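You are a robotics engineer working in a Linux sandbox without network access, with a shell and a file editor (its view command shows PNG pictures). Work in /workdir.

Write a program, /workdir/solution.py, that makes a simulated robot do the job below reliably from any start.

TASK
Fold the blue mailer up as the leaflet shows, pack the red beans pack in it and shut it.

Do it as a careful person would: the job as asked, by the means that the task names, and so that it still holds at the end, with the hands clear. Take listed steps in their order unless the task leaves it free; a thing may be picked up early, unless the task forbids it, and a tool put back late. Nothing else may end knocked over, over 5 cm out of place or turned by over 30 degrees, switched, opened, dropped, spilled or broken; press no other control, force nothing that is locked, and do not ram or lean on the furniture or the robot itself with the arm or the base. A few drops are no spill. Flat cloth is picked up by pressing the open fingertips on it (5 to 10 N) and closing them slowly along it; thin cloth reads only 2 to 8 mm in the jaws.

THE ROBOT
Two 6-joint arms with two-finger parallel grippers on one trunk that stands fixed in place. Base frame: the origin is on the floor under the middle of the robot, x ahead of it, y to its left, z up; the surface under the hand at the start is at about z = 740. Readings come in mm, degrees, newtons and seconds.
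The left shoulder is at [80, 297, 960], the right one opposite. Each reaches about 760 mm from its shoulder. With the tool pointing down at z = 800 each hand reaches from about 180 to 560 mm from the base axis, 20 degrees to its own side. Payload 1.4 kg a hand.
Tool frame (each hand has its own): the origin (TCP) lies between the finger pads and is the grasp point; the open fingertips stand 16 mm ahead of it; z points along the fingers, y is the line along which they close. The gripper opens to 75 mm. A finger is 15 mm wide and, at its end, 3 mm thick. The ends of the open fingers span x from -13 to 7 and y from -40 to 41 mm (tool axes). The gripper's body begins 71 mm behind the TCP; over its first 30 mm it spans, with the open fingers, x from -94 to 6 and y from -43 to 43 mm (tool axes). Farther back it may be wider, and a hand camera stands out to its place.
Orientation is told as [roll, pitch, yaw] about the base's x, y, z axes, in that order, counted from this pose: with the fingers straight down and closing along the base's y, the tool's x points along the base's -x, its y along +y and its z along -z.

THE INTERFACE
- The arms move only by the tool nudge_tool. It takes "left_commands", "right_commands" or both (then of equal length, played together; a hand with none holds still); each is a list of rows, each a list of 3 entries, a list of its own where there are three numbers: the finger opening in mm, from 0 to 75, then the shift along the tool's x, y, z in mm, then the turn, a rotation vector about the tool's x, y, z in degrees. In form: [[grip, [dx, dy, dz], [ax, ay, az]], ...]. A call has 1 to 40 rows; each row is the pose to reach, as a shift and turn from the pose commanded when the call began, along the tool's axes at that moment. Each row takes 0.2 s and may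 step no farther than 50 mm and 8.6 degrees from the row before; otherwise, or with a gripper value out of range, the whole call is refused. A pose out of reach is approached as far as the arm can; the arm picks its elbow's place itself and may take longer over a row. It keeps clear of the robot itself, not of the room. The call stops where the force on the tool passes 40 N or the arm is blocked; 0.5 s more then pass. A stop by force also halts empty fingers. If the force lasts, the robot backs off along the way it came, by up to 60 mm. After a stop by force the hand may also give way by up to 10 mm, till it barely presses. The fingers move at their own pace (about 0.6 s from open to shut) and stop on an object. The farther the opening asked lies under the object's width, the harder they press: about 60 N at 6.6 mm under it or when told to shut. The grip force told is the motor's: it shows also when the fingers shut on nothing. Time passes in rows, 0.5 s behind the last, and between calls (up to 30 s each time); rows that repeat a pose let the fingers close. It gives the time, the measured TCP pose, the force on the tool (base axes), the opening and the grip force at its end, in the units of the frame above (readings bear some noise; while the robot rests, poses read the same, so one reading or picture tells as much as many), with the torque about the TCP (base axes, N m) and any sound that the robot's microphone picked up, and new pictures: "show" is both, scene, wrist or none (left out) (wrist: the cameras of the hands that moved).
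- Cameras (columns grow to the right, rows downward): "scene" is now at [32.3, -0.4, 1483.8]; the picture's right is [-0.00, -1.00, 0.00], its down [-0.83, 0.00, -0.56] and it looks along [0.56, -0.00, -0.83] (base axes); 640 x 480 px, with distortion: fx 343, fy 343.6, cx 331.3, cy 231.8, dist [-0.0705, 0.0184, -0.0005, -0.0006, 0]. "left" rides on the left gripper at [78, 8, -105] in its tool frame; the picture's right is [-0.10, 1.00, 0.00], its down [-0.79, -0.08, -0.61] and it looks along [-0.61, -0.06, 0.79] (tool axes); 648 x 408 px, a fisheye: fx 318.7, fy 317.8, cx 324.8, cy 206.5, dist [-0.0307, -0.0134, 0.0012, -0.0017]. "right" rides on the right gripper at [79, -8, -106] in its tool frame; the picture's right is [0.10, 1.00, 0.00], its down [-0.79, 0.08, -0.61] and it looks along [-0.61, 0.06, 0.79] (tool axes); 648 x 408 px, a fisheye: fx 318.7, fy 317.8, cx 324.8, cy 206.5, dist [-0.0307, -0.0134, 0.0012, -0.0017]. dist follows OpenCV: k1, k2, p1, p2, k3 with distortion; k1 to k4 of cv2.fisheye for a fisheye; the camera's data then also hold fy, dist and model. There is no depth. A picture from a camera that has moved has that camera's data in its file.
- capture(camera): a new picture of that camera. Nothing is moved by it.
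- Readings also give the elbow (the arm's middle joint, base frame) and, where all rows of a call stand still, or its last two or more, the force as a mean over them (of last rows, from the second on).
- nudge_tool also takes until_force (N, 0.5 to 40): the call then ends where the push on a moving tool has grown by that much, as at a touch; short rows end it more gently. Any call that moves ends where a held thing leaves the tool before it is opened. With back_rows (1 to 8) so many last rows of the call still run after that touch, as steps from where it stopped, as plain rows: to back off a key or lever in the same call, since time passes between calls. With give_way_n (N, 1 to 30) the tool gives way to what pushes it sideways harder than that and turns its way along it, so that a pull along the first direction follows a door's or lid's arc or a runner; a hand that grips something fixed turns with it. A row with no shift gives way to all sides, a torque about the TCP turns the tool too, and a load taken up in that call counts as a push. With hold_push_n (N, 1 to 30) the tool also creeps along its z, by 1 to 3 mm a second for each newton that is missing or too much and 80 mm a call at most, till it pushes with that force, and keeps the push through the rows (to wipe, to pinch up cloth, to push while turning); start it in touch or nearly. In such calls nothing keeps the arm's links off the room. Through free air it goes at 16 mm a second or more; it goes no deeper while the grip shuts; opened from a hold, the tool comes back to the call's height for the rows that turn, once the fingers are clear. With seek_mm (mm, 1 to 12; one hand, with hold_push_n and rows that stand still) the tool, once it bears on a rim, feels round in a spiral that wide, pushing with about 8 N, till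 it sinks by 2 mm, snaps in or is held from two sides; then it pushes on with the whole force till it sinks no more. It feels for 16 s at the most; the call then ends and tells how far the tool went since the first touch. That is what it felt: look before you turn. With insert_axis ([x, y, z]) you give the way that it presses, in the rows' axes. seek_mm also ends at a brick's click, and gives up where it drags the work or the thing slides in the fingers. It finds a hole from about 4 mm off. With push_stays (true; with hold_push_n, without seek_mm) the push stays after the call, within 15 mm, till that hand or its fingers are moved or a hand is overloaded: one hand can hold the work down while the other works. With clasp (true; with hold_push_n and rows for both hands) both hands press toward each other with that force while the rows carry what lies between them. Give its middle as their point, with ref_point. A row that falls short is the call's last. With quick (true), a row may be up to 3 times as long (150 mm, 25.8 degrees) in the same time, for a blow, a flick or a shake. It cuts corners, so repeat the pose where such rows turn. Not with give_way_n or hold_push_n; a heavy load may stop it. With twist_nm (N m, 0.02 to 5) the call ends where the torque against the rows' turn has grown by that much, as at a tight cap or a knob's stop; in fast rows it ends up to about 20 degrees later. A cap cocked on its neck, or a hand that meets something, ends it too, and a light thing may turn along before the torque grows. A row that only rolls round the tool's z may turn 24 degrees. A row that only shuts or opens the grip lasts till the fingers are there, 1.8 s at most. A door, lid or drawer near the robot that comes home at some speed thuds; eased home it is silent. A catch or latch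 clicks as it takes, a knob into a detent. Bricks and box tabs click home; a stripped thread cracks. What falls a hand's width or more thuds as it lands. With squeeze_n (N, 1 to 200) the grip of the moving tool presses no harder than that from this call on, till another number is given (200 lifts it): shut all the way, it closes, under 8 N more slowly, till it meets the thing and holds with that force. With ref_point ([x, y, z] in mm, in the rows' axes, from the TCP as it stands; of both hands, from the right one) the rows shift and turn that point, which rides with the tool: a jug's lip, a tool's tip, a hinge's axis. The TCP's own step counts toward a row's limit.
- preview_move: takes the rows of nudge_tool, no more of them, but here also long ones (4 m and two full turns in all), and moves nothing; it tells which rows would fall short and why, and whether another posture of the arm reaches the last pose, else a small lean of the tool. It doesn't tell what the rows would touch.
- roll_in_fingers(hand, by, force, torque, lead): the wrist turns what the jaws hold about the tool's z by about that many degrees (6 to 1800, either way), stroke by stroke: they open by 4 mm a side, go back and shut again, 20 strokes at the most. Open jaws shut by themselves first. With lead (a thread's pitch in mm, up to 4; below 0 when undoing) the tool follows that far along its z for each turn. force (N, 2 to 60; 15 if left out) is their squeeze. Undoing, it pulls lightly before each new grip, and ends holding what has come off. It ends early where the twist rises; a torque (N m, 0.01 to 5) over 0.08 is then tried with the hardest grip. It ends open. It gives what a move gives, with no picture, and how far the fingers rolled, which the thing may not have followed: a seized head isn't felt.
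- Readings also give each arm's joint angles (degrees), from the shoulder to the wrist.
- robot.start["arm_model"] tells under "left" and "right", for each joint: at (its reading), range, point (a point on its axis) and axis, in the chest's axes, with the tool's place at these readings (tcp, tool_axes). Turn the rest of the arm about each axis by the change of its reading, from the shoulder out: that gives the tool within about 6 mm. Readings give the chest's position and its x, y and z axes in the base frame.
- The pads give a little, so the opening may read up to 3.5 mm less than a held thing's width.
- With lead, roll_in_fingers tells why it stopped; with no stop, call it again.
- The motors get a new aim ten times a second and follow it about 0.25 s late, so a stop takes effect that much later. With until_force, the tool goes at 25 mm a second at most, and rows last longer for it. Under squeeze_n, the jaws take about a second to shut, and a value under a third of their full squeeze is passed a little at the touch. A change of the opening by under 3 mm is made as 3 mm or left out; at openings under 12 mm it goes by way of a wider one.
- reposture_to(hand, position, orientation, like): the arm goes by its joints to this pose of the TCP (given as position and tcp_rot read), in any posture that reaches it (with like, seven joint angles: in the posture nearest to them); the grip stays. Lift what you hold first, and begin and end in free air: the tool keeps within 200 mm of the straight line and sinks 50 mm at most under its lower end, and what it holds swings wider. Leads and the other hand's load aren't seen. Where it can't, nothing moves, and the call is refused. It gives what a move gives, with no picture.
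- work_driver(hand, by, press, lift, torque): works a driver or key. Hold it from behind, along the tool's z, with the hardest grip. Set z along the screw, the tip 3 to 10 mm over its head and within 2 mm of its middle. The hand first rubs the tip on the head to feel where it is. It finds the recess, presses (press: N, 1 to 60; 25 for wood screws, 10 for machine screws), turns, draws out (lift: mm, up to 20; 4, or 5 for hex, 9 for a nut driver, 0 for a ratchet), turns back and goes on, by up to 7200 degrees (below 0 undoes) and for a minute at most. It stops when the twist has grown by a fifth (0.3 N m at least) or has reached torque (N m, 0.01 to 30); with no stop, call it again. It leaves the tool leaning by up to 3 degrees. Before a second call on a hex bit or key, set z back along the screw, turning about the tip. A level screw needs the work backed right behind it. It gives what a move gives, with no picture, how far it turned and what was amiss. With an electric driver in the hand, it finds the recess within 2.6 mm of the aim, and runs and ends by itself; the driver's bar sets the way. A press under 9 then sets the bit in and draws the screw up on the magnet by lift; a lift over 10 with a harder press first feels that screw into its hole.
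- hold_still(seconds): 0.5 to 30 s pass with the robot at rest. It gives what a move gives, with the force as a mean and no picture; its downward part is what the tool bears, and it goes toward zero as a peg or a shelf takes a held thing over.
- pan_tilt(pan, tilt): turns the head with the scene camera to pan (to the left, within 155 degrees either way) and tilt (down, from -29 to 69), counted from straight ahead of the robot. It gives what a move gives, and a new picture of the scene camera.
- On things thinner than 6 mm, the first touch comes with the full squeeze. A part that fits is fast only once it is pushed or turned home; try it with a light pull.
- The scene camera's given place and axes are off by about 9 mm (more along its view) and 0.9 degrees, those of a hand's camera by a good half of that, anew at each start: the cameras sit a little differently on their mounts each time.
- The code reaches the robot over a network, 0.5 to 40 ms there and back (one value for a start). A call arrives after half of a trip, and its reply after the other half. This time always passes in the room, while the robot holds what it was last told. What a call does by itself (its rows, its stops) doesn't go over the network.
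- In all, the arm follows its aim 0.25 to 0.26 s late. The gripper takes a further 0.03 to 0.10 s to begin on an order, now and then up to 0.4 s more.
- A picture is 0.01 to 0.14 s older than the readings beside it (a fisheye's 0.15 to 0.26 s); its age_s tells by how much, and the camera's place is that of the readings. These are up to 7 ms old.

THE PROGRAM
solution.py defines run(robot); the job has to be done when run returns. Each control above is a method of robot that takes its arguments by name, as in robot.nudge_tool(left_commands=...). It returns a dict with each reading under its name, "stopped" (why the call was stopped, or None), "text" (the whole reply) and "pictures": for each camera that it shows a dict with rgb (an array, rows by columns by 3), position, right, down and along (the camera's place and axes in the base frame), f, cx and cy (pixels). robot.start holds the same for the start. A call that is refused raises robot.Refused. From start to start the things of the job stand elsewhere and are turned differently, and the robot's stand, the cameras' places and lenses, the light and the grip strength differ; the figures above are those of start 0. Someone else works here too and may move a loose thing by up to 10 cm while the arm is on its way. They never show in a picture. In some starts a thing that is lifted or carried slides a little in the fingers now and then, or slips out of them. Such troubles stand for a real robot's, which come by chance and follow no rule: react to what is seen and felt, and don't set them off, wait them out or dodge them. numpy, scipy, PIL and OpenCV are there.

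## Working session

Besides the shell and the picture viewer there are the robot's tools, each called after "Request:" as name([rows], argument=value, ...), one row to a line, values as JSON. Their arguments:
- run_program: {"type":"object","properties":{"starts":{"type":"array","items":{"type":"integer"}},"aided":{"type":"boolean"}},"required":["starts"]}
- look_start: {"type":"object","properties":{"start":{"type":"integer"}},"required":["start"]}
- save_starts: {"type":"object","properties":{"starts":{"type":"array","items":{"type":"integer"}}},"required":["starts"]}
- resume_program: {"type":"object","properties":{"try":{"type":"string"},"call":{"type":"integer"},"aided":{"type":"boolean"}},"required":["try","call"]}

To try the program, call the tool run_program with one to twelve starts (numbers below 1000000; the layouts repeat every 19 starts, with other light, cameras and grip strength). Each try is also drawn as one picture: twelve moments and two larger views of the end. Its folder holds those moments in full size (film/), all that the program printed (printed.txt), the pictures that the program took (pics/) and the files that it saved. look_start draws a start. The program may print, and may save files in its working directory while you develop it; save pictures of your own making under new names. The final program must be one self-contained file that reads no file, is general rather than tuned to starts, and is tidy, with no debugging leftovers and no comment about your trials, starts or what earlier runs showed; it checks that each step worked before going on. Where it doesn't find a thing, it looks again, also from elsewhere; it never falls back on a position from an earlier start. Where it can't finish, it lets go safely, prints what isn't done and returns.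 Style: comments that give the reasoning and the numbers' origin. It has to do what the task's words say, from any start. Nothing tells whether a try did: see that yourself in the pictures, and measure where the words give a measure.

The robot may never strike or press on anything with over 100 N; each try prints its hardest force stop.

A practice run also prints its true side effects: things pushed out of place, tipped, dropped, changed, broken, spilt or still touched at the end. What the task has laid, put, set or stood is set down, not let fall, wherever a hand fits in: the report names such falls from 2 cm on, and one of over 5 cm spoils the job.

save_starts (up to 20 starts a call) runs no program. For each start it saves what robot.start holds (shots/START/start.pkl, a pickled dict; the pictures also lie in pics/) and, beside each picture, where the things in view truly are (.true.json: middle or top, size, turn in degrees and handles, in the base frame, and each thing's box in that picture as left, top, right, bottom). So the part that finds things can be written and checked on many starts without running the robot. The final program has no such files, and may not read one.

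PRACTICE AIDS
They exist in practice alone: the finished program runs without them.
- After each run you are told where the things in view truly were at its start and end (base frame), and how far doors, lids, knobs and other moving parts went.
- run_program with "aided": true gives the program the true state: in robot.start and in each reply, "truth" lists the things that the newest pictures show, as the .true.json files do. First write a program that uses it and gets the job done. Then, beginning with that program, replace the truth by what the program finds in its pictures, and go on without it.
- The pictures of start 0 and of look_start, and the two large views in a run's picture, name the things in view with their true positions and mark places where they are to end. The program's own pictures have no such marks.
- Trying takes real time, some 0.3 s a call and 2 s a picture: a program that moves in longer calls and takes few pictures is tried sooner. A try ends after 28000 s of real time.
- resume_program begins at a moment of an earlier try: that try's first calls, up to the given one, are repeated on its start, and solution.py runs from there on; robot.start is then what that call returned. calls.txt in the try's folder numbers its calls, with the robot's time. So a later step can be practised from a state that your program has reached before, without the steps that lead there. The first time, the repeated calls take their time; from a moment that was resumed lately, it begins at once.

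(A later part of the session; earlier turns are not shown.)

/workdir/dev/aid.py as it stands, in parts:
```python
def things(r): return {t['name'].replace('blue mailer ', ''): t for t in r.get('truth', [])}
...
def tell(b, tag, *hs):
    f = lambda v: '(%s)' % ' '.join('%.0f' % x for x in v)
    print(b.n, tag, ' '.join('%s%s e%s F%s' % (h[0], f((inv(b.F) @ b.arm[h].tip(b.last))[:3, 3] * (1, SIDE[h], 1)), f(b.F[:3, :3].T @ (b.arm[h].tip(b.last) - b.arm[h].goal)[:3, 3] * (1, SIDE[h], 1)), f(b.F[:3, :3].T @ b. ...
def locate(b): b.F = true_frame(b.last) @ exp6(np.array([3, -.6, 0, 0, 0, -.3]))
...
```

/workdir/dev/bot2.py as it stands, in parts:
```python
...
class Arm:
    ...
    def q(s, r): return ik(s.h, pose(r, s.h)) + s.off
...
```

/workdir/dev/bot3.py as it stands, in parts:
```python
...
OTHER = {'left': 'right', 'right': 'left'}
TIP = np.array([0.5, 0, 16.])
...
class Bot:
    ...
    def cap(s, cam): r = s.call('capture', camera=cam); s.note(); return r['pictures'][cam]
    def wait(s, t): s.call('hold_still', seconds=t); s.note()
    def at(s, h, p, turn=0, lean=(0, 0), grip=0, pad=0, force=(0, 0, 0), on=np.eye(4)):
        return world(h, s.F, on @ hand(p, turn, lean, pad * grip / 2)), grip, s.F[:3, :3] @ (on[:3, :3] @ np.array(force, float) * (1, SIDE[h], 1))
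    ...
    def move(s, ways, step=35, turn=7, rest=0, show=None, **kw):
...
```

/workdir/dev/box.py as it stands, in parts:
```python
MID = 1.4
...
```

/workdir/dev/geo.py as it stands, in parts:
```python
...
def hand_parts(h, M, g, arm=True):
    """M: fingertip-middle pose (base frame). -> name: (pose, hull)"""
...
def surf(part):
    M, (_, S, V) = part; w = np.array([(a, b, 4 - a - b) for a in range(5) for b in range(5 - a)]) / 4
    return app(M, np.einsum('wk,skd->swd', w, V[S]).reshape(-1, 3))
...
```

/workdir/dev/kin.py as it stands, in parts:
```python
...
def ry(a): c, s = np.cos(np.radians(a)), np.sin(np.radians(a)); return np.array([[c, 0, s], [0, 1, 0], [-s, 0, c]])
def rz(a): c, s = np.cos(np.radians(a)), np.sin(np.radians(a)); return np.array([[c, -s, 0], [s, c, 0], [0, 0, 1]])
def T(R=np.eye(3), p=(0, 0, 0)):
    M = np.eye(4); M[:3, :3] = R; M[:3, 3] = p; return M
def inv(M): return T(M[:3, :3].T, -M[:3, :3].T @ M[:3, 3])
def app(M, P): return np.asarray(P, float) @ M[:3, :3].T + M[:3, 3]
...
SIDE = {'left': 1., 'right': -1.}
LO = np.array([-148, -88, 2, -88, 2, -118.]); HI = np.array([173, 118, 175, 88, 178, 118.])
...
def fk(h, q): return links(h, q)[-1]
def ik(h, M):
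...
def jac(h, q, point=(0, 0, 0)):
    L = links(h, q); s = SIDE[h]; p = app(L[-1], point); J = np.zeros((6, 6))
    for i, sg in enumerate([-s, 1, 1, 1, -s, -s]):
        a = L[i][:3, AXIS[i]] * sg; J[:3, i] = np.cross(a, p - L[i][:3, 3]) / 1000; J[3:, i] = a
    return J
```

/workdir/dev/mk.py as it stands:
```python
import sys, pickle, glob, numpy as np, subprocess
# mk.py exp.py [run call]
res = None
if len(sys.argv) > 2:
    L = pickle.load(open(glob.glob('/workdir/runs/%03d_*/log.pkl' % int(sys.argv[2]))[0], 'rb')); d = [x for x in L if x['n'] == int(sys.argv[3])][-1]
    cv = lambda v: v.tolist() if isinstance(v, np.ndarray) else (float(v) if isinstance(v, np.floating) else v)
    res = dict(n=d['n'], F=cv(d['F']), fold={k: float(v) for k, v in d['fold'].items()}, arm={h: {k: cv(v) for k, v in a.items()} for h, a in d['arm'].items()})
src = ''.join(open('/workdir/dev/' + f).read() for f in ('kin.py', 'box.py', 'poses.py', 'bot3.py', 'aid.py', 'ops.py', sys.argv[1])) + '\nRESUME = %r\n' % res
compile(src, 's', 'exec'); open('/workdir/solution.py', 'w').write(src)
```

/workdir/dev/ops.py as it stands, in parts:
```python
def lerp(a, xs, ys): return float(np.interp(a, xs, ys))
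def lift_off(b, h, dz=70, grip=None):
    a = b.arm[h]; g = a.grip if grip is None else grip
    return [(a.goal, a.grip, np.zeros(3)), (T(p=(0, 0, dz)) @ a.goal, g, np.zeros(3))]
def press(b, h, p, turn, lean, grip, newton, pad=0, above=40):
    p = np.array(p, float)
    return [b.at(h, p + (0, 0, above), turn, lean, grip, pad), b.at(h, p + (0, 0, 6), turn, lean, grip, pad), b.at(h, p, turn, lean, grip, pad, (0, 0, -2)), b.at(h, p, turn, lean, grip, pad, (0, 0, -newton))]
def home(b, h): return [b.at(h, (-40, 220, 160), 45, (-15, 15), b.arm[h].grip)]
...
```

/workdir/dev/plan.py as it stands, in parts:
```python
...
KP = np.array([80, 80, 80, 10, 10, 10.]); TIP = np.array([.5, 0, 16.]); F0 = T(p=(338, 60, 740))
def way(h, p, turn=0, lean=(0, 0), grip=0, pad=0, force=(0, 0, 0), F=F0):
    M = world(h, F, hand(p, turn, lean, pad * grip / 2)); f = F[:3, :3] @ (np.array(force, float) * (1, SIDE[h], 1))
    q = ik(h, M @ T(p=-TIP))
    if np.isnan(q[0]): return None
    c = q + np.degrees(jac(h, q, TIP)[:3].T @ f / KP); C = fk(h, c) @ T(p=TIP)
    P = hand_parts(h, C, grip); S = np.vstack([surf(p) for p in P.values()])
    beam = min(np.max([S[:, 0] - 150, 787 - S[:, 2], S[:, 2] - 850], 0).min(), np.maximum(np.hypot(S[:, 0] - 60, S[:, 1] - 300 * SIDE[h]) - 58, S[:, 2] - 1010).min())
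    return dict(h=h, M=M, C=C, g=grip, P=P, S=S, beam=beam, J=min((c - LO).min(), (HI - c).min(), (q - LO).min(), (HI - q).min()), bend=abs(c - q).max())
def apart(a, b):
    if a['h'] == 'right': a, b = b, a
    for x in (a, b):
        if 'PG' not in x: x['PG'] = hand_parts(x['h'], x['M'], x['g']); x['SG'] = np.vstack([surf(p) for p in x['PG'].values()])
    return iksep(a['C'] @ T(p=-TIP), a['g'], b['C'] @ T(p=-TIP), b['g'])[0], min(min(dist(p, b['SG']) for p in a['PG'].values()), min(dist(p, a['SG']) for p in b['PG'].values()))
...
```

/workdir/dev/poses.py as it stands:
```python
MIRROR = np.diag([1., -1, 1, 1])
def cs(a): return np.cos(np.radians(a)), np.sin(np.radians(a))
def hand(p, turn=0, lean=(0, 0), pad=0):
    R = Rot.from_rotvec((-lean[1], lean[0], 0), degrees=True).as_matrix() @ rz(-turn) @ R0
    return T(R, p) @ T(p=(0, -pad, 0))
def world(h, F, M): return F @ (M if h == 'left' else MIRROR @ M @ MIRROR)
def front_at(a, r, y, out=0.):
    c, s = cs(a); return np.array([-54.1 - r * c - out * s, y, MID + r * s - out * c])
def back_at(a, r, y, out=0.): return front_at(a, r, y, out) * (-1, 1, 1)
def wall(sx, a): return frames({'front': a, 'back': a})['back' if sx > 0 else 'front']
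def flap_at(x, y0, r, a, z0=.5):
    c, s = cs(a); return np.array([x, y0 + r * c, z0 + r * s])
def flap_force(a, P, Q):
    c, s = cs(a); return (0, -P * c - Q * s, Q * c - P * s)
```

Request:
resume_program(try="033_start18", call=20, aided=true)

```text
start 18: the program ran to its end; ended at 134 s after 25 calls; force stops 0; side effects: kit box is still touched; kit box front is still touched; picture: runs/034_start18/film.png
truly, at the start (base frame, mm): blue mailer middle [321.0, 96.0, 741.0], turned -74.0 degrees; red beans pack middle [412.0, -306.0, 758.0], turned -111.0 degrees; blue mailer inside top [325.0, 97.0, 743.0], turned -74.0 degrees; carrying knob middle [332.0, -491.0, 755.0], turned -90.0 degrees; blue mailer left outer wall middle [287.0, 221.0, 741.0], turned to -0.0 degrees (shut 90.0, open 0.0); toothpick cup middle [352.0, -571.0, 774.0], turned -90.0 degrees; blue mailer front wall middle [239.0, 73.0, 741.0], turned to 0.0 degrees (shut 90.0, open 0.0); blue mailer left front ear middle [209.0, 188.0, 741.0], turned to -0.0 degrees (shut 90.0, open 0.0); blue mailer back wall middle [404.0, 119.0, 741.0], turned to -0.0 degrees (shut 90.0, open 0.0); blue mailer left back ear middle [371.0, 233.0, 741.0], turned to 0.0 degrees (shut 90.0, open 0.0); blue mailer left wall top middle [277.0, 255.0, 741.0], turned to 0.0 degrees (shut 90.0, open 0.0); cayenne shaker middle [422.0, -501.0, 774.0], turned -90.0 degrees; blue mailer left inner wall middle [268.0, 288.0, 741.0], turned to 0.0 degrees (shut 90.0, open 0.0); blue mailer right outer wall middle [356.0, -29.0, 741.0], turned to -0.0 degrees (shut 90.0, open 0.0); blue mailer lid middle [485.0, 141.0, 741.0], turned to -0.0 degrees (shut 90.0, open 0.0); blue mailer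 left lid wing middle [455.0, 247.0, 741.0], turned to 0.0 degrees (shut 90.0, open 0.0)
truly, at the end (base frame, mm): blue mailer middle [344.0, 62.0, 741.0], turned -93.0 degrees; red beans pack middle [412.0, -306.0, 758.0], turned -111.0 degrees; blue mailer inside top [348.0, 62.0, 743.0], turned -93.0 degrees; blue mailer front wall middle [275.0, 65.0, 769.0], turned to 59.9 degrees (shut 90.0, open 0.0); blue mailer back wall middle [430.0, 58.0, 742.0], turned to 0.0 degrees (shut 90.0, open 0.0); blue mailer left front ear middle [287.0, 183.0, 771.0], turned to 16.5 degrees (shut 90.0, open 0.0); blue mailer right back ear middle [423.0, -60.0, 742.0], turned to 0.1 degrees (shut 90.0, open 0.0); blue mailer right outer wall middle [338.0, -68.0, 742.0], turned to 0.0 degrees (shut 90.0, open 0.0); blue mailer left outer wall middle [350.0, 192.0, 742.0], turned to 0.0 degrees (shut 90.0, open 0.0); blue mailer right wall top middle [337.0, -102.0, 742.0], turned to 0.1 degrees (shut 90.0, open 0.0); blue mailer right front ear middle [270.0, -53.0, 768.0], turned to 0.0 degrees (shut 90.0, open 0.0); blue mailer lid middle [514.0, 54.0, 742.0], turned to -0.0 degrees (shut 90.0, open 0.0); blue mailer left wall top middle [352.0, 227.0, 742.0], turned to 0.1 degrees (shut 90.0, open 0.0); blue mailer right lid wing middle [509.0, -56.0, 742.0], turned to 0.0 degrees (shut 90.0, open 0.0); blue mailer right inner wall middle [335.0, -137.0, 742.0], turned to -0.0 degrees (shut 90.0, open 0.0); blue mailer left inner wall middle [354.0, 261.0, 742.0], turned to -0.0 degrees (shut 90.0, open 0.0)
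truly, parts that move: blue mailer left outer wall turns from 90 (shut) to 0 (open) degrees: -0 at the start, -0 to 0.1 on the way, 0 at the end; blue mailer front wall turns from 90 (shut) to 0 (open) degrees: 0 at the start, 0 to 98.2 on the way, 59.9 at the end; blue mailer left front ear turns from 90 (shut) to 0 (open) degrees: -0 at the start, -1.1 to 90.5 on the way, 16.5 at the end; blue mailer back wall turns from 90 (shut) to 0 (open) degrees: -0 at the start, -0 to -0 on the way, 0 at the end; blue mailer left back ear turns from 90 (shut) to 0 (open) degrees: 0 at the start, 0 to 0 on the way, 0 at the end; blue mailer left wall top turns from 90 (shut) to 0 (open) degrees: 0 at the start, 0 to 0.1 on the way, 0.1 at the end; blue mailer left inner wall turns from 90 (shut) to 0 (open) degrees: 0 at the start, 0 to 0 on the way, -0 at the end; blue mailer right outer wall turns from 90 (shut) to 0 (open) degrees: -0 at the start, -0 to -0 on the way, 0 at the end
23 over l(-79 56 35) e(5 1 0) F(-3 -2 -0) r(34 43 -0) e(-4 8 -5) F(-2 1 27) | M(341 61 741)-1 t0 fw=42 lfe=16 
24 over l(-39 54 54) e(4 -1 1) F(-1 -3 -1) r(34 43 -0) e(-4 8 -5) F(-2 1 26) | M(341 61 742)-1 t0 fw=84 
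25 over l(-27 54 45) e(-10 -1 -3) F(-8 -0 -1) r(34 43 -0) e(-4 8 -5) F(-2 1 26) | fw=98 
26 over l(-29 57 25) e(-29 2 -8) F(-11 1 5) r(34 43 -0) e(-4 8 -5) F(-1 0 27) | M(341 61 741)-1 t0 
28 held 2 l(-29 57 25) e(-29 2 -8) F(-8 0 4) | 
29 free l(-54 58 52) e(-2 2 -1) F(3 -1 -2) | M(344 62 741)-2 t0 fw=61 
31 later  | fw=60 
32 over l(-25 58 27) e(-25 3 -6) F(-7 -1 0) | fw=98 
34 held 8 l(-25 58 27) e(-24 3 -7) F(-7 1 3) | 
35 free l(-54 58 51) e(-2 3 -1) F(3 -1 -2) | fw=61 
37 later  | 
38 over l(-25 59 25) e(-24 4 -8) F(-9 1 3) | fw=98 
40 held 25 l(-24 59 25) e(-23 4 -8) F(-7 1 4) | M(344 62 741)-3 t0 
41 free l(-54 58 51) e(-2 2 -1) F(2 -1 -1) | fw=61 
43 later  | 
45 later  | fw=60 
real 209
```

```bash
cd /workdir/dev
cat > e11.py <<'E'
def front_pusher(b, w, a, k=1., y=55):
    c, s = cs(a); H = lerp(a, (12, 18, 35, 50, 70, 90, 160), (3, 7, 7, 5, 4, 4, 1.5)); V = lerp(a, (12, 22, 45, 90, 160), (0, 2.5, 0, 0, -4))
    p = front_at(a, 62.6, y, 1.4) - 12 * np.array([-.14, 0, .99]) if a < 82 else front_at(a, 50.6, y, 1.4)
    return b.at(w, p, 90, (-7, lerp(a, (30, 90), (0, 18))), 26, -1, (k * H, 0, k * V))
def work(b):
    w, h = 'left', 'right'; b.tag = 'f0'; b.fold = dict(front=60); locate(b)
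    ear = lambda e, a, f=0: b.at(w, app(wall(-1, a), flap_at(-54 - 35, 94.8, 36, e, 3)), 90, (0, 10), 0, 0, (-f, 0, 0))
    b.move({w: lift_off(b, w, 40) + [b.at(w, (-40, 130, 90), 90, (0, 10))]}); b.move({w: [ear(40, 60), ear(16, 60), ear(0, 57, 1), ear(-22, 54, 2)]}, rest=8, show='wrist'); tell(b, 'ear', w)
    b.move({w: [ear(10, 60), b.at(w, (-50, 130, 90), 90, (0, 10)), b.at(w, (-100, 55, 85), 90, (-7, 10), 26, -1), b.at(w, (-98, 55, 45), 90, (-7, 10), 26, -1)]}, show='wrist'); tell(b, 'free', w)
    for A in ((62, 70, 80, 90, 100), (110, 120), (130,), (140,), (150,), (160,)):
        b.move({w: [front_pusher(b, w, a, lerp(a, (60, 90), (.1, 1))) for a in A]}, show='wrist'); tell(b, 'over', w, h)
    b.wait(2); b.cap(w); tell(b, 'held', w)
    b.move({w: [front_pusher(b, w, a, k) for a, k in ((145, .9), (130, .7), (115, .4), (100, .1), (85, 0))] + [b.at(w, (-72, 55, 50), 90, (-7, 18), 40, -1)]}, show='both'); tell(b, 'free', w)
E
python3 mk.py e11.py 34 45 && python3 dry.py
```

```text
real 0
sim time 17
f0 l n36 J30: tip/fearL -4@10, fing/fearL -3@10, tip/front -2@19, fing/front 1@10, base/other 3@29, plate/other 8@29, fing/other 12@28
```

Request:
resume_program(try="034_start18", call=45, aided=true)

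```text
start 18: the program ran to its end; ended at 151 s after 12 calls; force stops 0; side effects: kit box is still touched; kit box front is still touched; picture: runs/035_start18/film.png
truly, at the start (base frame, mm): blue mailer middle [321.0, 96.0, 741.0], turned -74.0 degrees; red beans pack middle [412.0, -306.0, 758.0], turned -111.0 degrees; blue mailer inside top [325.0, 97.0, 743.0], turned -74.0 degrees; carrying knob middle [332.0, -491.0, 755.0], turned -90.0 degrees; blue mailer left outer wall middle [287.0, 221.0, 741.0], turned to -0.0 degrees (shut 90.0, open 0.0); toothpick cup middle [352.0, -571.0, 774.0], turned -90.0 degrees; blue mailer front wall middle [239.0, 73.0, 741.0], turned to 0.0 degrees (shut 90.0, open 0.0); blue mailer left front ear middle [209.0, 188.0, 741.0], turned to -0.0 degrees (shut 90.0, open 0.0); blue mailer back wall middle [404.0, 119.0, 741.0], turned to -0.0 degrees (shut 90.0, open 0.0); blue mailer left back ear middle [371.0, 233.0, 741.0], turned to 0.0 degrees (shut 90.0, open 0.0); blue mailer left wall top middle [277.0, 255.0, 741.0], turned to 0.0 degrees (shut 90.0, open 0.0); cayenne shaker middle [422.0, -501.0, 774.0], turned -90.0 degrees; blue mailer left inner wall middle [268.0, 288.0, 741.0], turned to 0.0 degrees (shut 90.0, open 0.0); blue mailer right outer wall middle [356.0, -29.0, 741.0], turned to -0.0 degrees (shut 90.0, open 0.0); blue mailer lid middle [485.0, 141.0, 741.0], turned to -0.0 degrees (shut 90.0, open 0.0); blue mailer left lid wing middle [455.0, 247.0, 741.0], turned to 0.0 degrees (shut 90.0, open 0.0)
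truly, at the end (base frame, mm): blue mailer middle [349.0, 63.0, 741.0], turned -95.0 degrees; red beans pack middle [412.0, -306.0, 758.0], turned -111.0 degrees; blue mailer inside top [353.0, 63.0, 743.0], turned -95.0 degrees; blue mailer left front ear middle [297.0, 187.0, 771.0], turned to 12.1 degrees (shut 90.0, open 0.0); blue mailer back wall middle [434.0, 56.0, 742.0], turned to 0.0 degrees (shut 90.0, open 0.0); blue mailer front wall middle [282.0, 69.0, 770.0], turned to 64.9 degrees (shut 90.0, open 0.0); blue mailer right back ear middle [423.0, -62.0, 742.0], turned to 0.1 degrees (shut 90.0, open 0.0); blue mailer right outer wall middle [338.0, -66.0, 742.0], turned to 0.0 degrees (shut 90.0, open 0.0); blue mailer left outer wall middle [360.0, 193.0, 742.0], turned to 0.0 degrees (shut 90.0, open 0.0); blue mailer right wall top middle [335.0, -101.0, 742.0], turned to 0.1 degrees (shut 90.0, open 0.0); blue mailer right front ear middle [272.0, -49.0, 769.0], turned to 0.0 degrees (shut 90.0, open 0.0); blue mailer left wall top middle [363.0, 228.0, 742.0], turned to 0.2 degrees (shut 90.0, open 0.0); blue mailer lid middle [518.0, 49.0, 742.0], turned to -0.0 degrees (shut 90.0, open 0.0); blue mailer right lid wing middle [509.0, -61.0, 742.0], turned to 0.0 degrees (shut 90.0, open 0.0); blue mailer right inner wall middle [332.0, -135.0, 742.0], turned to -0.0 degrees (shut 90.0, open 0.0); blue mailer left inner wall middle [366.0, 262.0, 742.0], turned to -0.0 degrees (shut 90.0, open 0.0)
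truly, parts that move: blue mailer left outer wall turns from 90 (shut) to 0 (open) degrees: -0 at the start, -0 to 0.1 on the way, 0 at the end; blue mailer front wall turns from 90 (shut) to 0 (open) degrees: 0 at the start, 0 to 101.8 on the way, 64.9 at the end; blue mailer left front ear turns from 90 (shut) to 0 (open) degrees: -0 at the start, -3.7 to 16.5 on the way, 12.1 at the end; blue mailer back wall turns from 90 (shut) to 0 (open) degrees: -0 at the start, -0 to -0 on the way, 0 at the end; blue mailer left back ear turns from 90 (shut) to 0 (open) degrees: 0 at the start, 0 to 0 on the way, 0 at the end; blue mailer left wall top turns from 90 (shut) to 0 (open) degrees: 0 at the start, 0 to 0.2 on the way, 0.2 at the end; blue mailer left inner wall turns from 90 (shut) to 0 (open) degrees: 0 at the start, 0 to 0 on the way, -0 at the end; blue mailer right outer wall turns from 90 (shut) to 0 (open) degrees: -0 at the start, -0 to -0 on the way, 0 at the end
47 ear l(-88 133 23) e(-4 4 1) F(4 0 0) | M(344 62 741)-2 t0 fw=36 lfe=-4 
48 free l(-87 59 46) e(-2 4 -1) F(-1 -0 3) | fw=44 lfe=12 
49 over l(-31 56 54) e(3 1 1) F(-6 2 1) r(29 41 -0) e(-3 7 -5) F(-2 -0 25) | M(344 62 742)-2 t0 fw=101 
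50 over l(-31 55 46) e(-14 0 -2) F(-10 2 4) r(30 41 -0) e(-3 7 -5) F(-0 -0 26) | M(344 62 741)-2 t0 
51 over l(-32 56 39) e(-22 0 -4) F(-9 0 4) r(29 41 -0) e(-3 7 -5) F(-0 0 26) | 
52 over l(-34 57 30) e(-30 2 -6) F(-10 0 4) r(29 41 -0) e(-3 7 -5) F(-1 1 26) | 
53 over l(-36 59 21) e(-38 4 -8) F(-7 0 4) r(29 41 -0) e(-3 7 -5) F(-0 0 26) | 
54 over l(-39 60 12) e(-44 5 -10) F(-6 -1 6) r(30 41 -0) e(-3 7 -5) F(-0 1 26) | fw=95 
56 held l(-38 60 12) e(-44 5 -10) F(-8 -0 4) | 
57 free l(-55 59 51) e(-2 3 -1) F(2 -1 -0) | M(349 63 741)-5 t0 fw=65 
real 49
```

```bash
cd /workdir/dev; cat > e8.py <<'E'
def work(b):
    w, h = 'left', 'right'; b.tag = 'f0'; b.fold = dict(front=65); locate(b)
    ear = lambda e, a, f=0: b.at(w, app(wall(-1, a), flap_at(-54 - 25, 94.8, 40, e, 3)), 90, (8, 28), 0, 0, (-f, 0, 0))
    b.move({w: lift_off(b, w, 40) + [b.at(w, (-30, 140, 90), 90, (8, 28))]}); b.move({w: [ear(40, 65)]})
    for e, a, f in ((10, 63, 1), (0, 61, 1), (-10, 60, 2), (-20, 58, 2), (-30, 56, 2)):
        b.move({w: [ear(e, a, f)]}, rest=3, show='wrist'); tell(b, 'ear', w); print(things(b.last)['left front ear']['now'])
    b.move({w: [ear(40, 65)]}, show='wrist'); tell(b, 'free', w)
E
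python3 mk.py e8.py 35 57; python3 dry.py
```

```text
real 0Traceback (most recent call last):
  File "/workdir/dev/dry.py", line 28, in <module>
    ns['run'](Fake()); print('sim time %.0f' % Fake.clock)
    ~~~~~~~~~^^^^^^^^
  File "<string>", line 211, in run
  File "<string>", line 292, in work
KeyError: 'left front ear'
```

Request:
resume_program(try="035_start18", call=57, aided=true)

```text
start 18: the program ran to its end; ended at 161 s after 8 calls; force stops 0; side effects: kit box is still touched; picture: runs/036_start18/film.png
truly, at the start (base frame, mm): blue mailer middle [321.0, 96.0, 741.0], turned -74.0 degrees; red beans pack middle [412.0, -306.0, 758.0], turned -111.0 degrees; blue mailer inside top [325.0, 97.0, 743.0], turned -74.0 degrees; carrying knob middle [332.0, -491.0, 755.0], turned -90.0 degrees; blue mailer left outer wall middle [287.0, 221.0, 741.0], turned to -0.0 degrees (shut 90.0, open 0.0); toothpick cup middle [352.0, -571.0, 774.0], turned -90.0 degrees; blue mailer front wall middle [239.0, 73.0, 741.0], turned to 0.0 degrees (shut 90.0, open 0.0); blue mailer left front ear middle [209.0, 188.0, 741.0], turned to -0.0 degrees (shut 90.0, open 0.0); blue mailer back wall middle [404.0, 119.0, 741.0], turned to -0.0 degrees (shut 90.0, open 0.0); blue mailer left back ear middle [371.0, 233.0, 741.0], turned to 0.0 degrees (shut 90.0, open 0.0); blue mailer left wall top middle [277.0, 255.0, 741.0], turned to 0.0 degrees (shut 90.0, open 0.0); cayenne shaker middle [422.0, -501.0, 774.0], turned -90.0 degrees; blue mailer left inner wall middle [268.0, 288.0, 741.0], turned to 0.0 degrees (shut 90.0, open 0.0); blue mailer right outer wall middle [356.0, -29.0, 741.0], turned to -0.0 degrees (shut 90.0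, open 0.0); blue mailer lid middle [485.0, 141.0, 741.0], turned to -0.0 degrees (shut 90.0, open 0.0); blue mailer left lid wing middle [455.0, 247.0, 741.0], turned to 0.0 degrees (shut 90.0, open 0.0)
truly, at the end (base frame, mm): blue mailer middle [348.0, 63.0, 741.0], turned -94.0 degrees; red beans pack middle [412.0, -306.0, 758.0], turned -111.0 degrees; blue mailer inside top [352.0, 63.0, 743.0], turned -94.0 degrees; blue mailer left front ear middle [284.0, 186.0, 766.0], turned to 9.5 degrees (shut 90.0, open 0.0); blue mailer left outer wall middle [357.0, 193.0, 742.0], turned to 0.0 degrees (shut 90.0, open 0.0); blue mailer left wall top middle [359.0, 227.0, 742.0], turned to 0.2 degrees (shut 90.0, open 0.0); blue mailer back wall middle [433.0, 57.0, 741.0], turned to 0.0 degrees (shut 90.0, open 0.0); blue mailer right back ear middle [423.0, -62.0, 742.0], turned to 0.1 degrees (shut 90.0, open 0.0); blue mailer left inner wall middle [362.0, 261.0, 742.0], turned to -0.0 degrees (shut 90.0, open 0.0); blue mailer right outer wall middle [338.0, -67.0, 742.0], turned to 0.0 degrees (shut 90.0, open 0.0); blue mailer right wall top middle [336.0, -102.0, 742.0], turned to 0.1 degrees (shut 90.0, open 0.0); blue mailer left back ear middle [440.0, 175.0, 742.0], turned to 0.1 degrees (shut 90.0, open 0.0); blue mailer front wall middle [272.0, 68.0, 764.0], turned to 44.8 degrees (shut 90.0, open 0.0); blue mailer right front ear middle [264.0, -50.0, 763.0], turned to 0.0 degrees (shut 90.0, open 0.0); blue mailer lid middle [517.0, 51.0, 742.0], turned to -0.0 degrees (shut 90.0, open 0.0); blue mailer right lid wing middle [509.0, -59.0, 742.0], turned to 0.0 degrees (shut 90.0, open 0.0)
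truly, parts that move: blue mailer left outer wall turns from 90 (shut) to 0 (open) degrees: -0 at the start, -0 to -0 on the way, 0 at the end; blue mailer front wall turns from 90 (shut) to 0 (open) degrees: 0 at the start, 0 to 101.8 on the way, 44.8 at the end; blue mailer left front ear turns from 90 (shut) to 0 (open) degrees: -0 at the start, -7.2 to 16.5 on the way, 9.5 at the end; blue mailer back wall turns from 90 (shut) to 0 (open) degrees: -0 at the start, -0 to -0 on the way, 0 at the end; blue mailer left back ear turns from 90 (shut) to 0 (open) degrees: 0 at the start, 0 to 0.1 on the way, 0.1 at the end; blue mailer left wall top turns from 90 (shut) to 0 (open) degrees: 0 at the start, 0 to 0.2 on the way, 0.2 at the end; blue mailer left inner wall turns from 90 (shut) to 0 (open) degrees: 0 at the start, 0 to 0 on the way, -0 at the end; blue mailer right outer wall turns from 90 (shut) to 0 (open) degrees: -0 at the start, -0 to -0 on the way, 0 at the end
60 ear l(-68 134 27) e(-10 -1 -0) F(2 -0 0) | M(349 63 741)-5 t0 fw=55 lfe=1 
1.0
61 ear l(-74 134 23) e(-9 -0 -1) F(3 -1 -0) | fw=54 lfe=-7 
-7.2
62 ear l(-77 133 21) e(-6 -1 1) F(4 -1 0) | fw=48 lfe=-6 
-5.9
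63 ear l(-81 132 18) e(-3 -0 2) F(2 2 1) | M(348 63 741)-4 t0 fw=36 lfe=-4 
-3.7
64 ear l(-83 132 15) e(-0 2 3) F(4 2 2) | fw=27 lfe=-2 
-2.5
65 free l(-37 126 35) e(3 0 -1) F(-4 1 1) | fw=45 lfe=10 
real 26
```

```bash
cd /workdir/dev
cat > e12.py <<'E'
def tilted(a): return inv(wall(1, a))
def front_up(b, w='left'):
    h = OTHER[w]; b.tag = 'edge'; g = 40; y = 27; R = 170.8
    def edge(a, P=0, Q=0, down=0, back=0, depth=0):
        c, s = cs(a); k = lerp(a, (18, 30), (1, 0)) if not depth else 0; lx = -7 + .4 * a if not depth else lerp(a, (10, 65), (-7, -25))
        p = np.array([54.1 - (R + back) * c, y, .5 + R * s]) - depth * np.array([cs(lx)[1], 0, cs(lx)[0]])
        return b.at(w, p, 90 - 8 * k, (lx, -6 * k), g, -1, (P * c + Q * s, 0, Q * c - P * s - down))
    up = lambda W, dz: (T(p=(0, 0, dz)) @ W[0], W[1], W[2])
    b.move({h: press(b, h, (72, 25, 5), 70, (10, 35), 0, 25, above=60), w: [b.at(w, (-105, 80, 110), 80, (-7, 0), g, -1), up(edge(0, back=7), 45)]})
    b.move({w: [up(edge(0, back=7), 7), edge(0, down=1, back=6), edge(0, 1, down=3), edge(0, 6, down=5), edge(0, 6, down=1)] + [edge(a, 6, .3 + 2.2 * min(a / 15, 1)) for a in (1, 2, 4, 7, 10, 14, 18, 22, 26)]}, step=10, show='wrist'); tell(b, 'pivot', w, h)
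    b.move({w: [edge(20, 4, 1), edge(14, 2), edge(11, 0, back=4), edge(10, 0, back=8), edge(9, back=8, depth=18)]}, show='wrist'); tell(b, 'free', w)
    b.tag = 'raise'
    b.move({w: [edge(a, lerp(a, (9, 14, 40, 65), (1, 3.5, 2, 0)), lerp(a, (9, 25), (0, 2)), depth=lerp(a, (25, 65), (18, 28))) for a in range(9, 66, 7)]}, show='wrist'); tell(b, 'raised', w)
    b.tag = 'pinch'
    held = lambda a, f, g=0, down=0, r=34: (lambda W: (W[0], g, np.array([0, 0, -down])))(b.at(w, (-54.1 - r, y, MID), 90, (-90, 0), g, on=tilted(a) @ wall(-1, f)))
    b.move({w: [held(65, 0)]}, rest=4, squeeze_n=45); print('grip', b.last[w + '_opening'], b.last[w + '_finger_force']); tell(b, 'pinched', w)
    b.move({h: lift_off(b, h) + home(b, h)}, show='scene'); b.tag = 'fold'
    for A in (((58, 10), (50, 22), (40, 35)), ((30, 50), (20, 65), (10, 80), (0, 90))):
        b.move({w: [held(a, f, 0, 4) for a, f in A]}, show='both'); tell(b, 'down', w)
    for A in ((100, 110, 120), (130,), (140,), (150,)):
        b.move({w: [held(0, f, 0, 7) for f in A]}, show='both' if A[0] == 150 else 'wrist'); tell(b, 'over', w)
    b.wait(2); b.cap(w); tell(b, 'held', w)
    b.move({w: [held(0, f, 0, 7 * (f - 80) / 60) for f in (135, 120, 105, 88)]}); b.move({w: [held(0, 88, 36)]}, rest=2)
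    b.move({w: [held(0, 88, 36, r=90)]}, show='both'); tell(b, 'free', w)
def work(b):
    front_up(b)
E
python3 mk.py e12.py 18 8; python3 dry.py
```

```text
grip 75.0 0.1
TROUBLE out of reach left [308.5  87.1 765.4] [ 33.7  73.6  53.7  88.3  66.2 -64.8]
real 0
sim time 24
edge r n17 J43: tip/back 0@10
edge l n45 J40: tip/front -2@22, l4c-elbow/other 5@37, l4-elbow/other 8@34
raise l n9 J48: l4c-elbow/other -7@6, l4-elbow/other -7@7
pinch l n1 J53: l4c-elbow/other -4@0
pinch r n16 J41: l4c-elbow/other -3@0, tip/back 0@0, plate/other 15@12
fold l n15 J2: 
```

```bash
cd /workdir/dev; cat > t.py <<'E'
from plan import *
def wayM(h,Mo,g=0,force=(0,0,0),F=F0):
    M=world(h,F,Mo); f=F[:3,:3]@(np.array(force,float)*(1,SIDE[h],1)); q=ik(h,M@T(p=-TIP))
    if np.isnan(q[0]): return None
    c=q+np.degrees(jac(h,q,TIP)[:3].T@f/KP); C=fk(h,c)@T(p=TIP); P=hand_parts(h,C,g); S=np.vstack([surf(p) for p in P.values()])
    beam=min(np.max([S[:,0]-150,787-S[:,2],S[:,2]-850],0).min(),np.maximum(np.hypot(S[:,0]-60,S[:,1]-300*SIDE[h])-58,S[:,2]-1010).min())
    return dict(h=h,M=M,C=C,g=g,P=P,S=S,beam=beam,J=min((c-LO).min(),(HI-c).min(),(q-LO).min(),(HI-q).min()),q=q)
tilted=lambda a: inv(wall(1,a))
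for h in ('left','right'):
  o='right' if h=='left' else 'left'
  for y in (27,60):
    for sw in (0,20,35):
        held=lambda a,f,r=34: wayM(h,tilted(a)@wall(-1,f)@T(rz(-sw),(-54.1-r,y,1.4))@hand((0,0,0),90,(-90,0)))
        out=[]
        for a,f in ((65,0),(0,90),(0,140),(0,150)):
            w=held(a,f); out.append('J%.0f'%w['J'] if w else 'x')
        H=[way(o,(72,yy,5),70,(10,35),0,0,(0,0,-25)) for yy in (0,25)]
        e=[way(h,np.array([54.1-170.8*cs(a)[0],y,170.8*cs(a)[1]-(18 if a>20 else 0)]),90,(lerp,sw*a/65),40,-1,(3,0,0)) for a,lerp in ((0,-7),(20,0),(35,-15),(50,-20),(65,-25))]
        print(h,y,sw,out,[[apart(w,k)[0] for w in e] for k in H],'beam %.0f'%e[0]['beam'])
E
python3 t.py
```

```text
left 27 0 ['J54', 'J51', 'J-15', 'x'] [[63, 14, 5, -9, -15], [75, 31, 22, 6, -1]] beam 42
left 27 20 ['J41', 'J44', 'J1', 'J-18'] [[63, 22, 34, 40, 60], [75, 40, 50, 54, 75]] beam 42
left 27 35 ['J31', 'J34', 'J12', 'J-5'] [[63, 33, 58, 82, 77], [75, 51, 74, 98, 99]] beam 42
left 60 0 ['J51', 'J54', 'J-10', 'J-33'] [[79, 38, 30, 21, 21], [93, 55, 47, 38, 34]] beam 42
left 60 20 ['J36', 'J39', 'J2', 'J-15'] [[79, 52, 64, 75, 90], [93, 69, 80, 90, 107]] beam 42
left 60 35 ['J28', 'J31', 'J10', 'J-5'] [[79, 66, 91, 110, 107], [93, 82, 107, 126, 128]] beam 42
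right 27 0 ['J40', 'J38', 'x', 'x'] [[69, 15, 16, -6, -36], [83, 30, 28, 4, -24]] beam 43
right 27 20 ['J64', 'J65', 'x', 'x'] [[69, 31, 29, 13, 8], [83, 45, 42, 30, 25]] beam 43
right 27 35 ['J49', 'J51', 'J18', 'J-6'] [[69, 34, 43, 44, 62], [83, 46, 59, 61, 78]] beam 43
right 60 0 ['J45', 'J42', 'x', 'x'] [[85, 38, 37, 5, -19], [96, 53, 49, 19, -3]] beam 42
right 60 20 ['J57', 'J60', 'J-6', 'x'] [[85, 45, 47, 38, 40], [96, 58, 62, 55, 57]] beam 42
right 60 35 ['J43', 'J46', 'J17', 'J-4'] [[85, 48, 67, 73, 95], [96, 63, 83, 90, 108]] beam 42
```

```bash
cd /workdir/dev; python3 - <<'E'
s=open('e12.py').read()
s=s.replace("""        p = np.array([54.1 - (R + back) * c, y, .5 + R * s]) - depth * np.array([cs(lx)[1], 0, cs(lx)[0]])
        return b.at(w, p, 90 - 8 * k, (lx, -6 * k), g, -1, (P * c + Q * s, 0, Q * c - P * s - down))""","""        p = np.array([54.1 - (R + back) * c, y, .5 + R * s]) - depth * np.array([cs(lx)[1], 0, cs(lx)[0]]); sw = lerp(a, (9, 55), (0, 38)) if depth else -6 * k
        W = b.at(w, (0, 0, 0), 90 - 8 * k, (0, sw), g, -1, on=T(ry(lx), p))
        return W[0], g, b.F[:3, :3] @ (P * c + Q * s, 0, Q * c - P * s - down)""")
s=s.replace("(b.at(w, (-54.1 - r, y, MID), 90, (-90, 0), g, on=tilted(a) @ wall(-1, f)))","(b.at(w, (0, 0, 0), 90, (0, 38), g, on=tilted(a) @ wall(-1, f) @ T(ry(-90), (-54.1 - r, y, MID))))")
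s=s.replace("(130,), (140,), (150,)","(130,), (137,), (144,)").replace("A[0] == 150","A[0] == 144").replace("(72, 25, 5)","(72, 30, 5)").replace("14, 18, 22, 26)","14, 18, 22)").replace("edge(20, 4, 1), edge(14, 2), edge(11, 0, back=4), edge(10, 0, back=8), edge(9, back=8, depth=18)","edge(17, 4, 1), edge(12, 2), edge(9, 0, back=4), edge(8, 0, back=8), edge(7, back=8, depth=15)").replace("range(9, 66, 7)","(7, 10, 15, 22, 30, 37, 44, 51, 58, 65)").replace("depth=lerp(a, (25, 65), (18, 28))","depth=lerp(a, (15, 65), (15, 28))").replace("(9, 14, 40, 65)","(7, 12, 40, 65)")
open('e12.py','w').write(s)
E
python3 mk.py e12.py 18 8; python3 dry.py
```

```text
grip 75.0 0.1
real 0
sim time 33
edge r n17 J43: tip/back -1@10
edge l n43 J41: tip/front -2@22, l4c-elbow/other 9@36, l4-elbow/other 11@35
raise l n11 J30: tip/front 3@0
pinch l n1 J29: 
pinch r n17 J41: tip/back -1@0
fold l n32 J9: 
```

```bash
cd /workdir/dev; sed -i 's/lx = -7 + .4 \* a if/lx = -7 + .1 * a if/; s/y = 27; R/y = 33; R/; s/k = lerp(a, (18, 30), (1, 0))/k = lerp(a, (10, 30), (1, 0))/' e12.py; python3 mk.py e12.py 18 8; python3 dry.py
```

```text
grip 75.0 0.1
real 0
sim time 33
edge r n17 J43: tip/back -1@10
edge l n43 J41: tip/front -2@22, l4c-elbow/other 7@36
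raise l n11 J29: tip/front 3@0
pinch l n1 J29: 
pinch r n17 J41: tip/back -1@0
fold l n32 J8: 
```

Request:
resume_program(try="018_start18", call=8, aided=true)

```text
start 18: the program ran to its end; ended at 49 s after 17 calls; force stops 0; side effects: none; picture: runs/037_start18/film.png
truly, at the start (base frame, mm): blue mailer middle [321.0, 96.0, 741.0], turned -74.0 degrees; red beans pack middle [412.0, -306.0, 758.0], turned -111.0 degrees; blue mailer inside top [325.0, 97.0, 743.0], turned -74.0 degrees; carrying knob middle [332.0, -491.0, 755.0], turned -90.0 degrees; blue mailer left outer wall middle [287.0, 221.0, 741.0], turned to -0.0 degrees (shut 90.0, open 0.0); toothpick cup middle [352.0, -571.0, 774.0], turned -90.0 degrees; blue mailer front wall middle [239.0, 73.0, 741.0], turned to 0.0 degrees (shut 90.0, open 0.0); blue mailer left front ear middle [209.0, 188.0, 741.0], turned to -0.0 degrees (shut 90.0, open 0.0); blue mailer back wall middle [404.0, 119.0, 741.0], turned to -0.0 degrees (shut 90.0, open 0.0); blue mailer left back ear middle [371.0, 233.0, 741.0], turned to 0.0 degrees (shut 90.0, open 0.0); blue mailer left wall top middle [277.0, 255.0, 741.0], turned to 0.0 degrees (shut 90.0, open 0.0); cayenne shaker middle [422.0, -501.0, 774.0], turned -90.0 degrees; blue mailer left inner wall middle [268.0, 288.0, 741.0], turned to 0.0 degrees (shut 90.0, open 0.0); blue mailer right outer wall middle [356.0, -29.0, 741.0], turned to -0.0 degrees (shut 90.0, open 0.0); blue mailer lid middle [485.0, 141.0, 741.0], turned to -0.0 degrees (shut 90.0, open 0.0); blue mailer left lid wing middle [455.0, 247.0, 741.0], turned to 0.0 degrees (shut 90.0, open 0.0)
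truly, at the end (base frame, mm): blue mailer middle [335.0, 61.0, 742.0], turned -89.0 degrees; red beans pack middle [412.0, -306.0, 758.0], turned -111.0 degrees; blue mailer inside top [339.0, 61.0, 743.0], turned -89.0 degrees; blue mailer front wall middle [250.0, 59.0, 742.0], turned to 0.0 degrees (shut 90.0, open 0.0); blue mailer left front ear middle [249.0, 178.0, 742.0], turned to 0.0 degrees (shut 90.0, open 0.0); blue mailer left outer wall middle [333.0, 191.0, 742.0], turned to 0.1 degrees (shut 90.0, open 0.0); blue mailer left wall top middle [332.0, 226.0, 742.0], turned to 0.1 degrees (shut 90.0, open 0.0); blue mailer right inner wall middle [339.0, -138.0, 742.0], turned to -0.0 degrees (shut 90.0, open 0.0); blue mailer back wall middle [421.0, 63.0, 742.0], turned to -0.0 degrees (shut 90.0, open 0.0); blue mailer right wall top middle [339.0, -104.0, 742.0], turned to 0.1 degrees (shut 90.0, open 0.0); blue mailer left back ear middle [417.0, 182.0, 742.0], turned to 0.0 degrees (shut 90.0, open 0.0); blue mailer right front ear middle [254.0, -59.0, 742.0], turned to 0.0 degrees (shut 90.0, open 0.0); blue mailer left inner wall middle [331.0, 260.0, 742.0], turned to -0.0 degrees (shut 90.0, open 0.0); blue mailer right outer wall middle [338.0, -69.0, 742.0], turned to 0.1 degrees (shut 90.0, open 0.0); blue mailer right back ear middle [422.0, -56.0, 742.0], turned to 0.1 degrees (shut 90.0, open 0.0); blue mailer lid middle [505.0, 65.0, 742.0], turned to 0.0 degrees (shut 90.0, open 0.0)
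truly, parts that move: blue mailer left outer wall turns from 90 (shut) to 0 (open) degrees: -0 at the start, -0 to 0.1 on the way, 0.1 at the end; blue mailer front wall turns from 90 (shut) to 0 (open) degrees: 0 at the start, -0.1 to 0 on the way, 0 at the end; blue mailer left front ear turns from 90 (shut) to 0 (open) degrees: -0 at the start, -0 to -0 on the way, 0 at the end; blue mailer back wall turns from 90 (shut) to 0 (open) degrees: -0 at the start, -0 to 0.2 on the way, -0 at the end; blue mailer left back ear turns from 90 (shut) to 0 (open) degrees: 0 at the start, 0 to 0 on the way, 0 at the end; blue mailer left wall top turns from 90 (shut) to 0 (open) degrees: 0 at the start, 0 to 0.1 on the way, 0.1 at the end; blue mailer left inner wall turns from 90 (shut) to 0 (open) degrees: 0 at the start, 0 to 0 on the way, -0 at the end; blue mailer right outer wall turns from 90 (shut) to 0 (open) degrees: -0 at the start, -0 to 0.1 on the way, 0.1 at the end
10 pivot l(-50 22 74) e(35 -12 8) F(0 -1 -3) r(65 35 -1) e(-7 5 -6) F(-2 2 27) | M(336 61 742)1 t0 
11 free l(-102 35 8) e(0 2 -1) F(1 -3 -1) | 
12 raised l(25 30 149) e(14 -3 11) F(-2 0 0) | 
grip 0.0 24.8
13 pinched l(-7 35 131) e(-1 2 0) F(2 -2 -0) | 
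15 down l(-54 48 85) e(-17 15 -18) F(0 1 2) | 
16 down l(-65 45 26) e(-11 12 -10) F(-0 -2 3) | 
17 over l(-33 44 13) e(4 11 -18) F(-4 1 2) | 
18 over l(-23 42 6) e(9 9 -22) F(-5 -1 1) | 
19 over l(-21 40 6) e(8 7 -19) F(-5 1 4) | M(336 61 741)1 t0 
20 over l(-21 40 5) e(6 7 -16) F(-6 1 5) | 
22 held l(-21 39 5) e(6 6 -16) F(-4 0 5) | 
25 free l(-57 34 91) e(0 1 0) F(0 1 -3) | M(335 61 742)1 t0 
real 59
```

```bash
cd /workdir/dev
cat > ops2.py <<'E'
def tilted(a): return inv(wall(1, a))
def raised(W, dz): return T(p=(0, 0, dz)) @ W[0], W[1], W[2]
def curl(b, w, x, y0, r, P, Q, top=52):
    g = 40; b.tag = 'curl'
    at = lambda p, f=(0, 0, 0), a=0: b.at(w, p, lerp(a, (15, 40), (8, 0)), (lerp(a, (15, 40), (7, 4)), 8 - .4 * a), g, 1, f)
    e = y0 + r
    b.move({w: [at((x, e + 8, 30))]})
    b.move({w: [at((x, e + 7, 8)), at((x, e + 6, .5), (0, 0, -1)), at((x, e, .5), (0, -1, -3)), at((x, e, .5), (0, -P, -5)), at((x, e, .5), (0, -P, -1))]
            + [at(flap_at(x, y0, r, a), flap_force(a, P, Q * min(a / 15, 1)), a) for a in [2, 5, 10, 15, 20] + list(range(28, top + 1, 8))]}, step=8, show='wrist'); tell(b, 'curled', w)
    rest = .5 * top - 3
    b.move({w: [at(flap_at(x, y0, r, top - 12), flap_force(top - 12, .6 * P, 0), top - 12), at(flap_at(x, y0, r + 4, rest + 7), a=20), at(flap_at(x, y0, r + 12, rest))]}, show='wrist'); tell(b, 'free', w)
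def tilt_floor(b, w='left'):
    h = OTHER[w]; b.tag = 'tilt0'; y0 = 164; r = 64.5; g = 40; x = 0; lx = -5
    b.move({w: [b.at(w, (x, 236, 90), 8, (6, 8), g, 1)], h: press(b, h, (72, 25, 5), 70, (10, 35), 0, 25, above=60)})
    curl(b, w, x, y0, r, 6, 2.5)
    b.tag = 'upright'
    def push(a):
        lo = lerp(a, (50, 90), (15, 0)); c, s = cs(lo)
        return b.at(w, flap_at(x, y0 + 1.4 * a / 90, r, a, 1.4) - lerp(a, (25, 90), (15, 26)) * np.array([0, s, c]), 0, (lerp(a, (25, 90), (4, lx)), lo), lerp(a, (60, 90), (g, 24)), 1, flap_force(a, lerp(a, (25, 50, 90), (1.5, 2.5, 0)), lerp(a, (25, 50), (0, 1.5))))
    b.move({w: [b.at(w, (x, 233, 7), 0, (4, 15), g, 1)] + [push(a) for a in (20, 27, 34, 42, 50, 58, 66, 74, 82, 90)]}, show='wrist'); tell(b, 'upright', w)
    b.tag = 'tilt'
    lift = lambda a, k=1, g=0: b.at(w, (x, y0, 40), 0, (lx, 0), g, 0, k * min(a / 15, 1) * np.array([1, 0, 2]), tilted(a))
    b.move({w: [lift(0)]}, rest=4, squeeze_n=35); print('grip', b.last[w + '_opening'], b.last[w + '_finger_force']); tell(b, 'pinched', w)
    b.move({w: [lift(a) for a in (5, 10, 15, 22, 29, 35)]}, rest=3, show='wrist'); tell(b, 'tilted', w, h)
    b.move({w: [lift(25, .5), lift(17, 0)]}); b.move({w: [lift(17, 0, 50)]}, rest=2)
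    b.move({w: [raised(lift(17, 0, 50), 45)]}, show='wrist'); tell(b, 'open', w)
def front_up(b, w='left'):
    h = OTHER[w]; b.tag = 'raise'; g = 40; y = 33; R = 170.8
    def edge(a, P=0, Q=0, back=0):
        c, s = cs(a); lx = lerp(a, (10, 65), (-7, -25)); depth = lerp(a, (15, 65), (15, 28))
        p = np.array([54.1 - (R + back) * c, y, .5 + R * s]) - depth * np.array([cs(lx)[1], 0, cs(lx)[0]])
        return b.at(w, (0, 0, 0), 90, (0, lerp(a, (0, 55), (5, 38))), g, -1, on=T(ry(lx), p))[0], g, b.F[:3, :3] @ (P * c + Q * s, 0, Q * c - P * s)
    b.move({w: [b.at(w, (-70, 150, 135), 45, (-5, 10), g, -1), raised(edge(10, back=10), 85), edge(10, back=10)]})
    b.move({w: [edge(a, lerp(a, (12, 22, 40, 65), (0, 3.5, 2, 0)), lerp(a, (15, 30), (0, 2))) for a in (10, 16, 22, 30, 37, 44, 51, 58, 65)]}, show='wrist'); tell(b, 'raised', w)
    b.tag = 'pinch'
    held = lambda a, f, g=0, down=0, r=34: (b.at(w, (0, 0, 0), 90, (0, 38), g, on=tilted(a) @ wall(-1, f) @ T(ry(-90), (-54.1 - r, y, MID)))[0], g, np.array([0, 0, -down]))
    b.move({w: [held(65, 0)]}, rest=4, squeeze_n=45); print('grip', b.last[w + '_opening'], b.last[w + '_finger_force']); tell(b, 'pinched', w)
    b.move({h: lift_off(b, h) + home(b, h)}, show='scene'); b.tag = 'fold'
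    for A in (((58, 10), (50, 22), (40, 35)), ((30, 50), (20, 65), (10, 80), (0, 90))):
        b.move({w: [held(a, f, 0, min(f / 10, 3)) for a, f in A]}, show='both'); tell(b, 'down', w)
    for A in ((100, 110, 120), (130,), (137,), (144,)):
        b.move({w: [held(0, f, 0, 6) for f in A]}, show='both' if A[0] == 144 else 'wrist'); tell(b, 'over', w)
    b.wait(2); b.cap(w); tell(b, 'held', w)
    b.move({w: [held(0, f, 0, 6 * (f - 80) / 60) for f in (135, 120, 105, 88)]}); b.move({w: [held(0, 88, 36)]}, rest=2)
    b.move({w: [held(0, 88, 36, r=90)]}, show='both'); tell(b, 'free', w)
E
sed -i "s/'ops.py', sys.argv/'ops.py', 'ops2.py', sys.argv/" mk.py
cat > e12.py <<'E'
def work(b):
    tilt_floor(b); front_up(b)
E
python3 mk.py e12.py 18 8; python3 dry.py
```

```text
grip 75.0 0.1
grip 75.0 0.1
real 0
sim time 47
tilt0 l n16 J35: 
tilt0 r n16 J43: tip/back 0@9
curl l n27 J40: tip/innerL -2@6
upright l n12 J49: tip/innerL 5@1
tilt l n15 J4: 
raise l n27 J27: 
pinch l n1 J29: 
pinch r n16 J41: tip/back 0@0
fold l n32 J8: 
```

```bash
cd /workdir/dev; sed -i 's/x = 0; lx = -5/x = 0; lx = -18/' ops2.py; python3 mk.py e12.py 18 8; python3 dry.py | tail -7
```

```text
curl l n27 J40: tip/innerL -2@6
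upright l n12 J39: tip/innerL 5@1
tilt l n16 J21: 
raise l n26 J29: 
pinch l n1 J29: 
pinch r n16 J41: tip/back 0@0
fold l n32 J8: 
```

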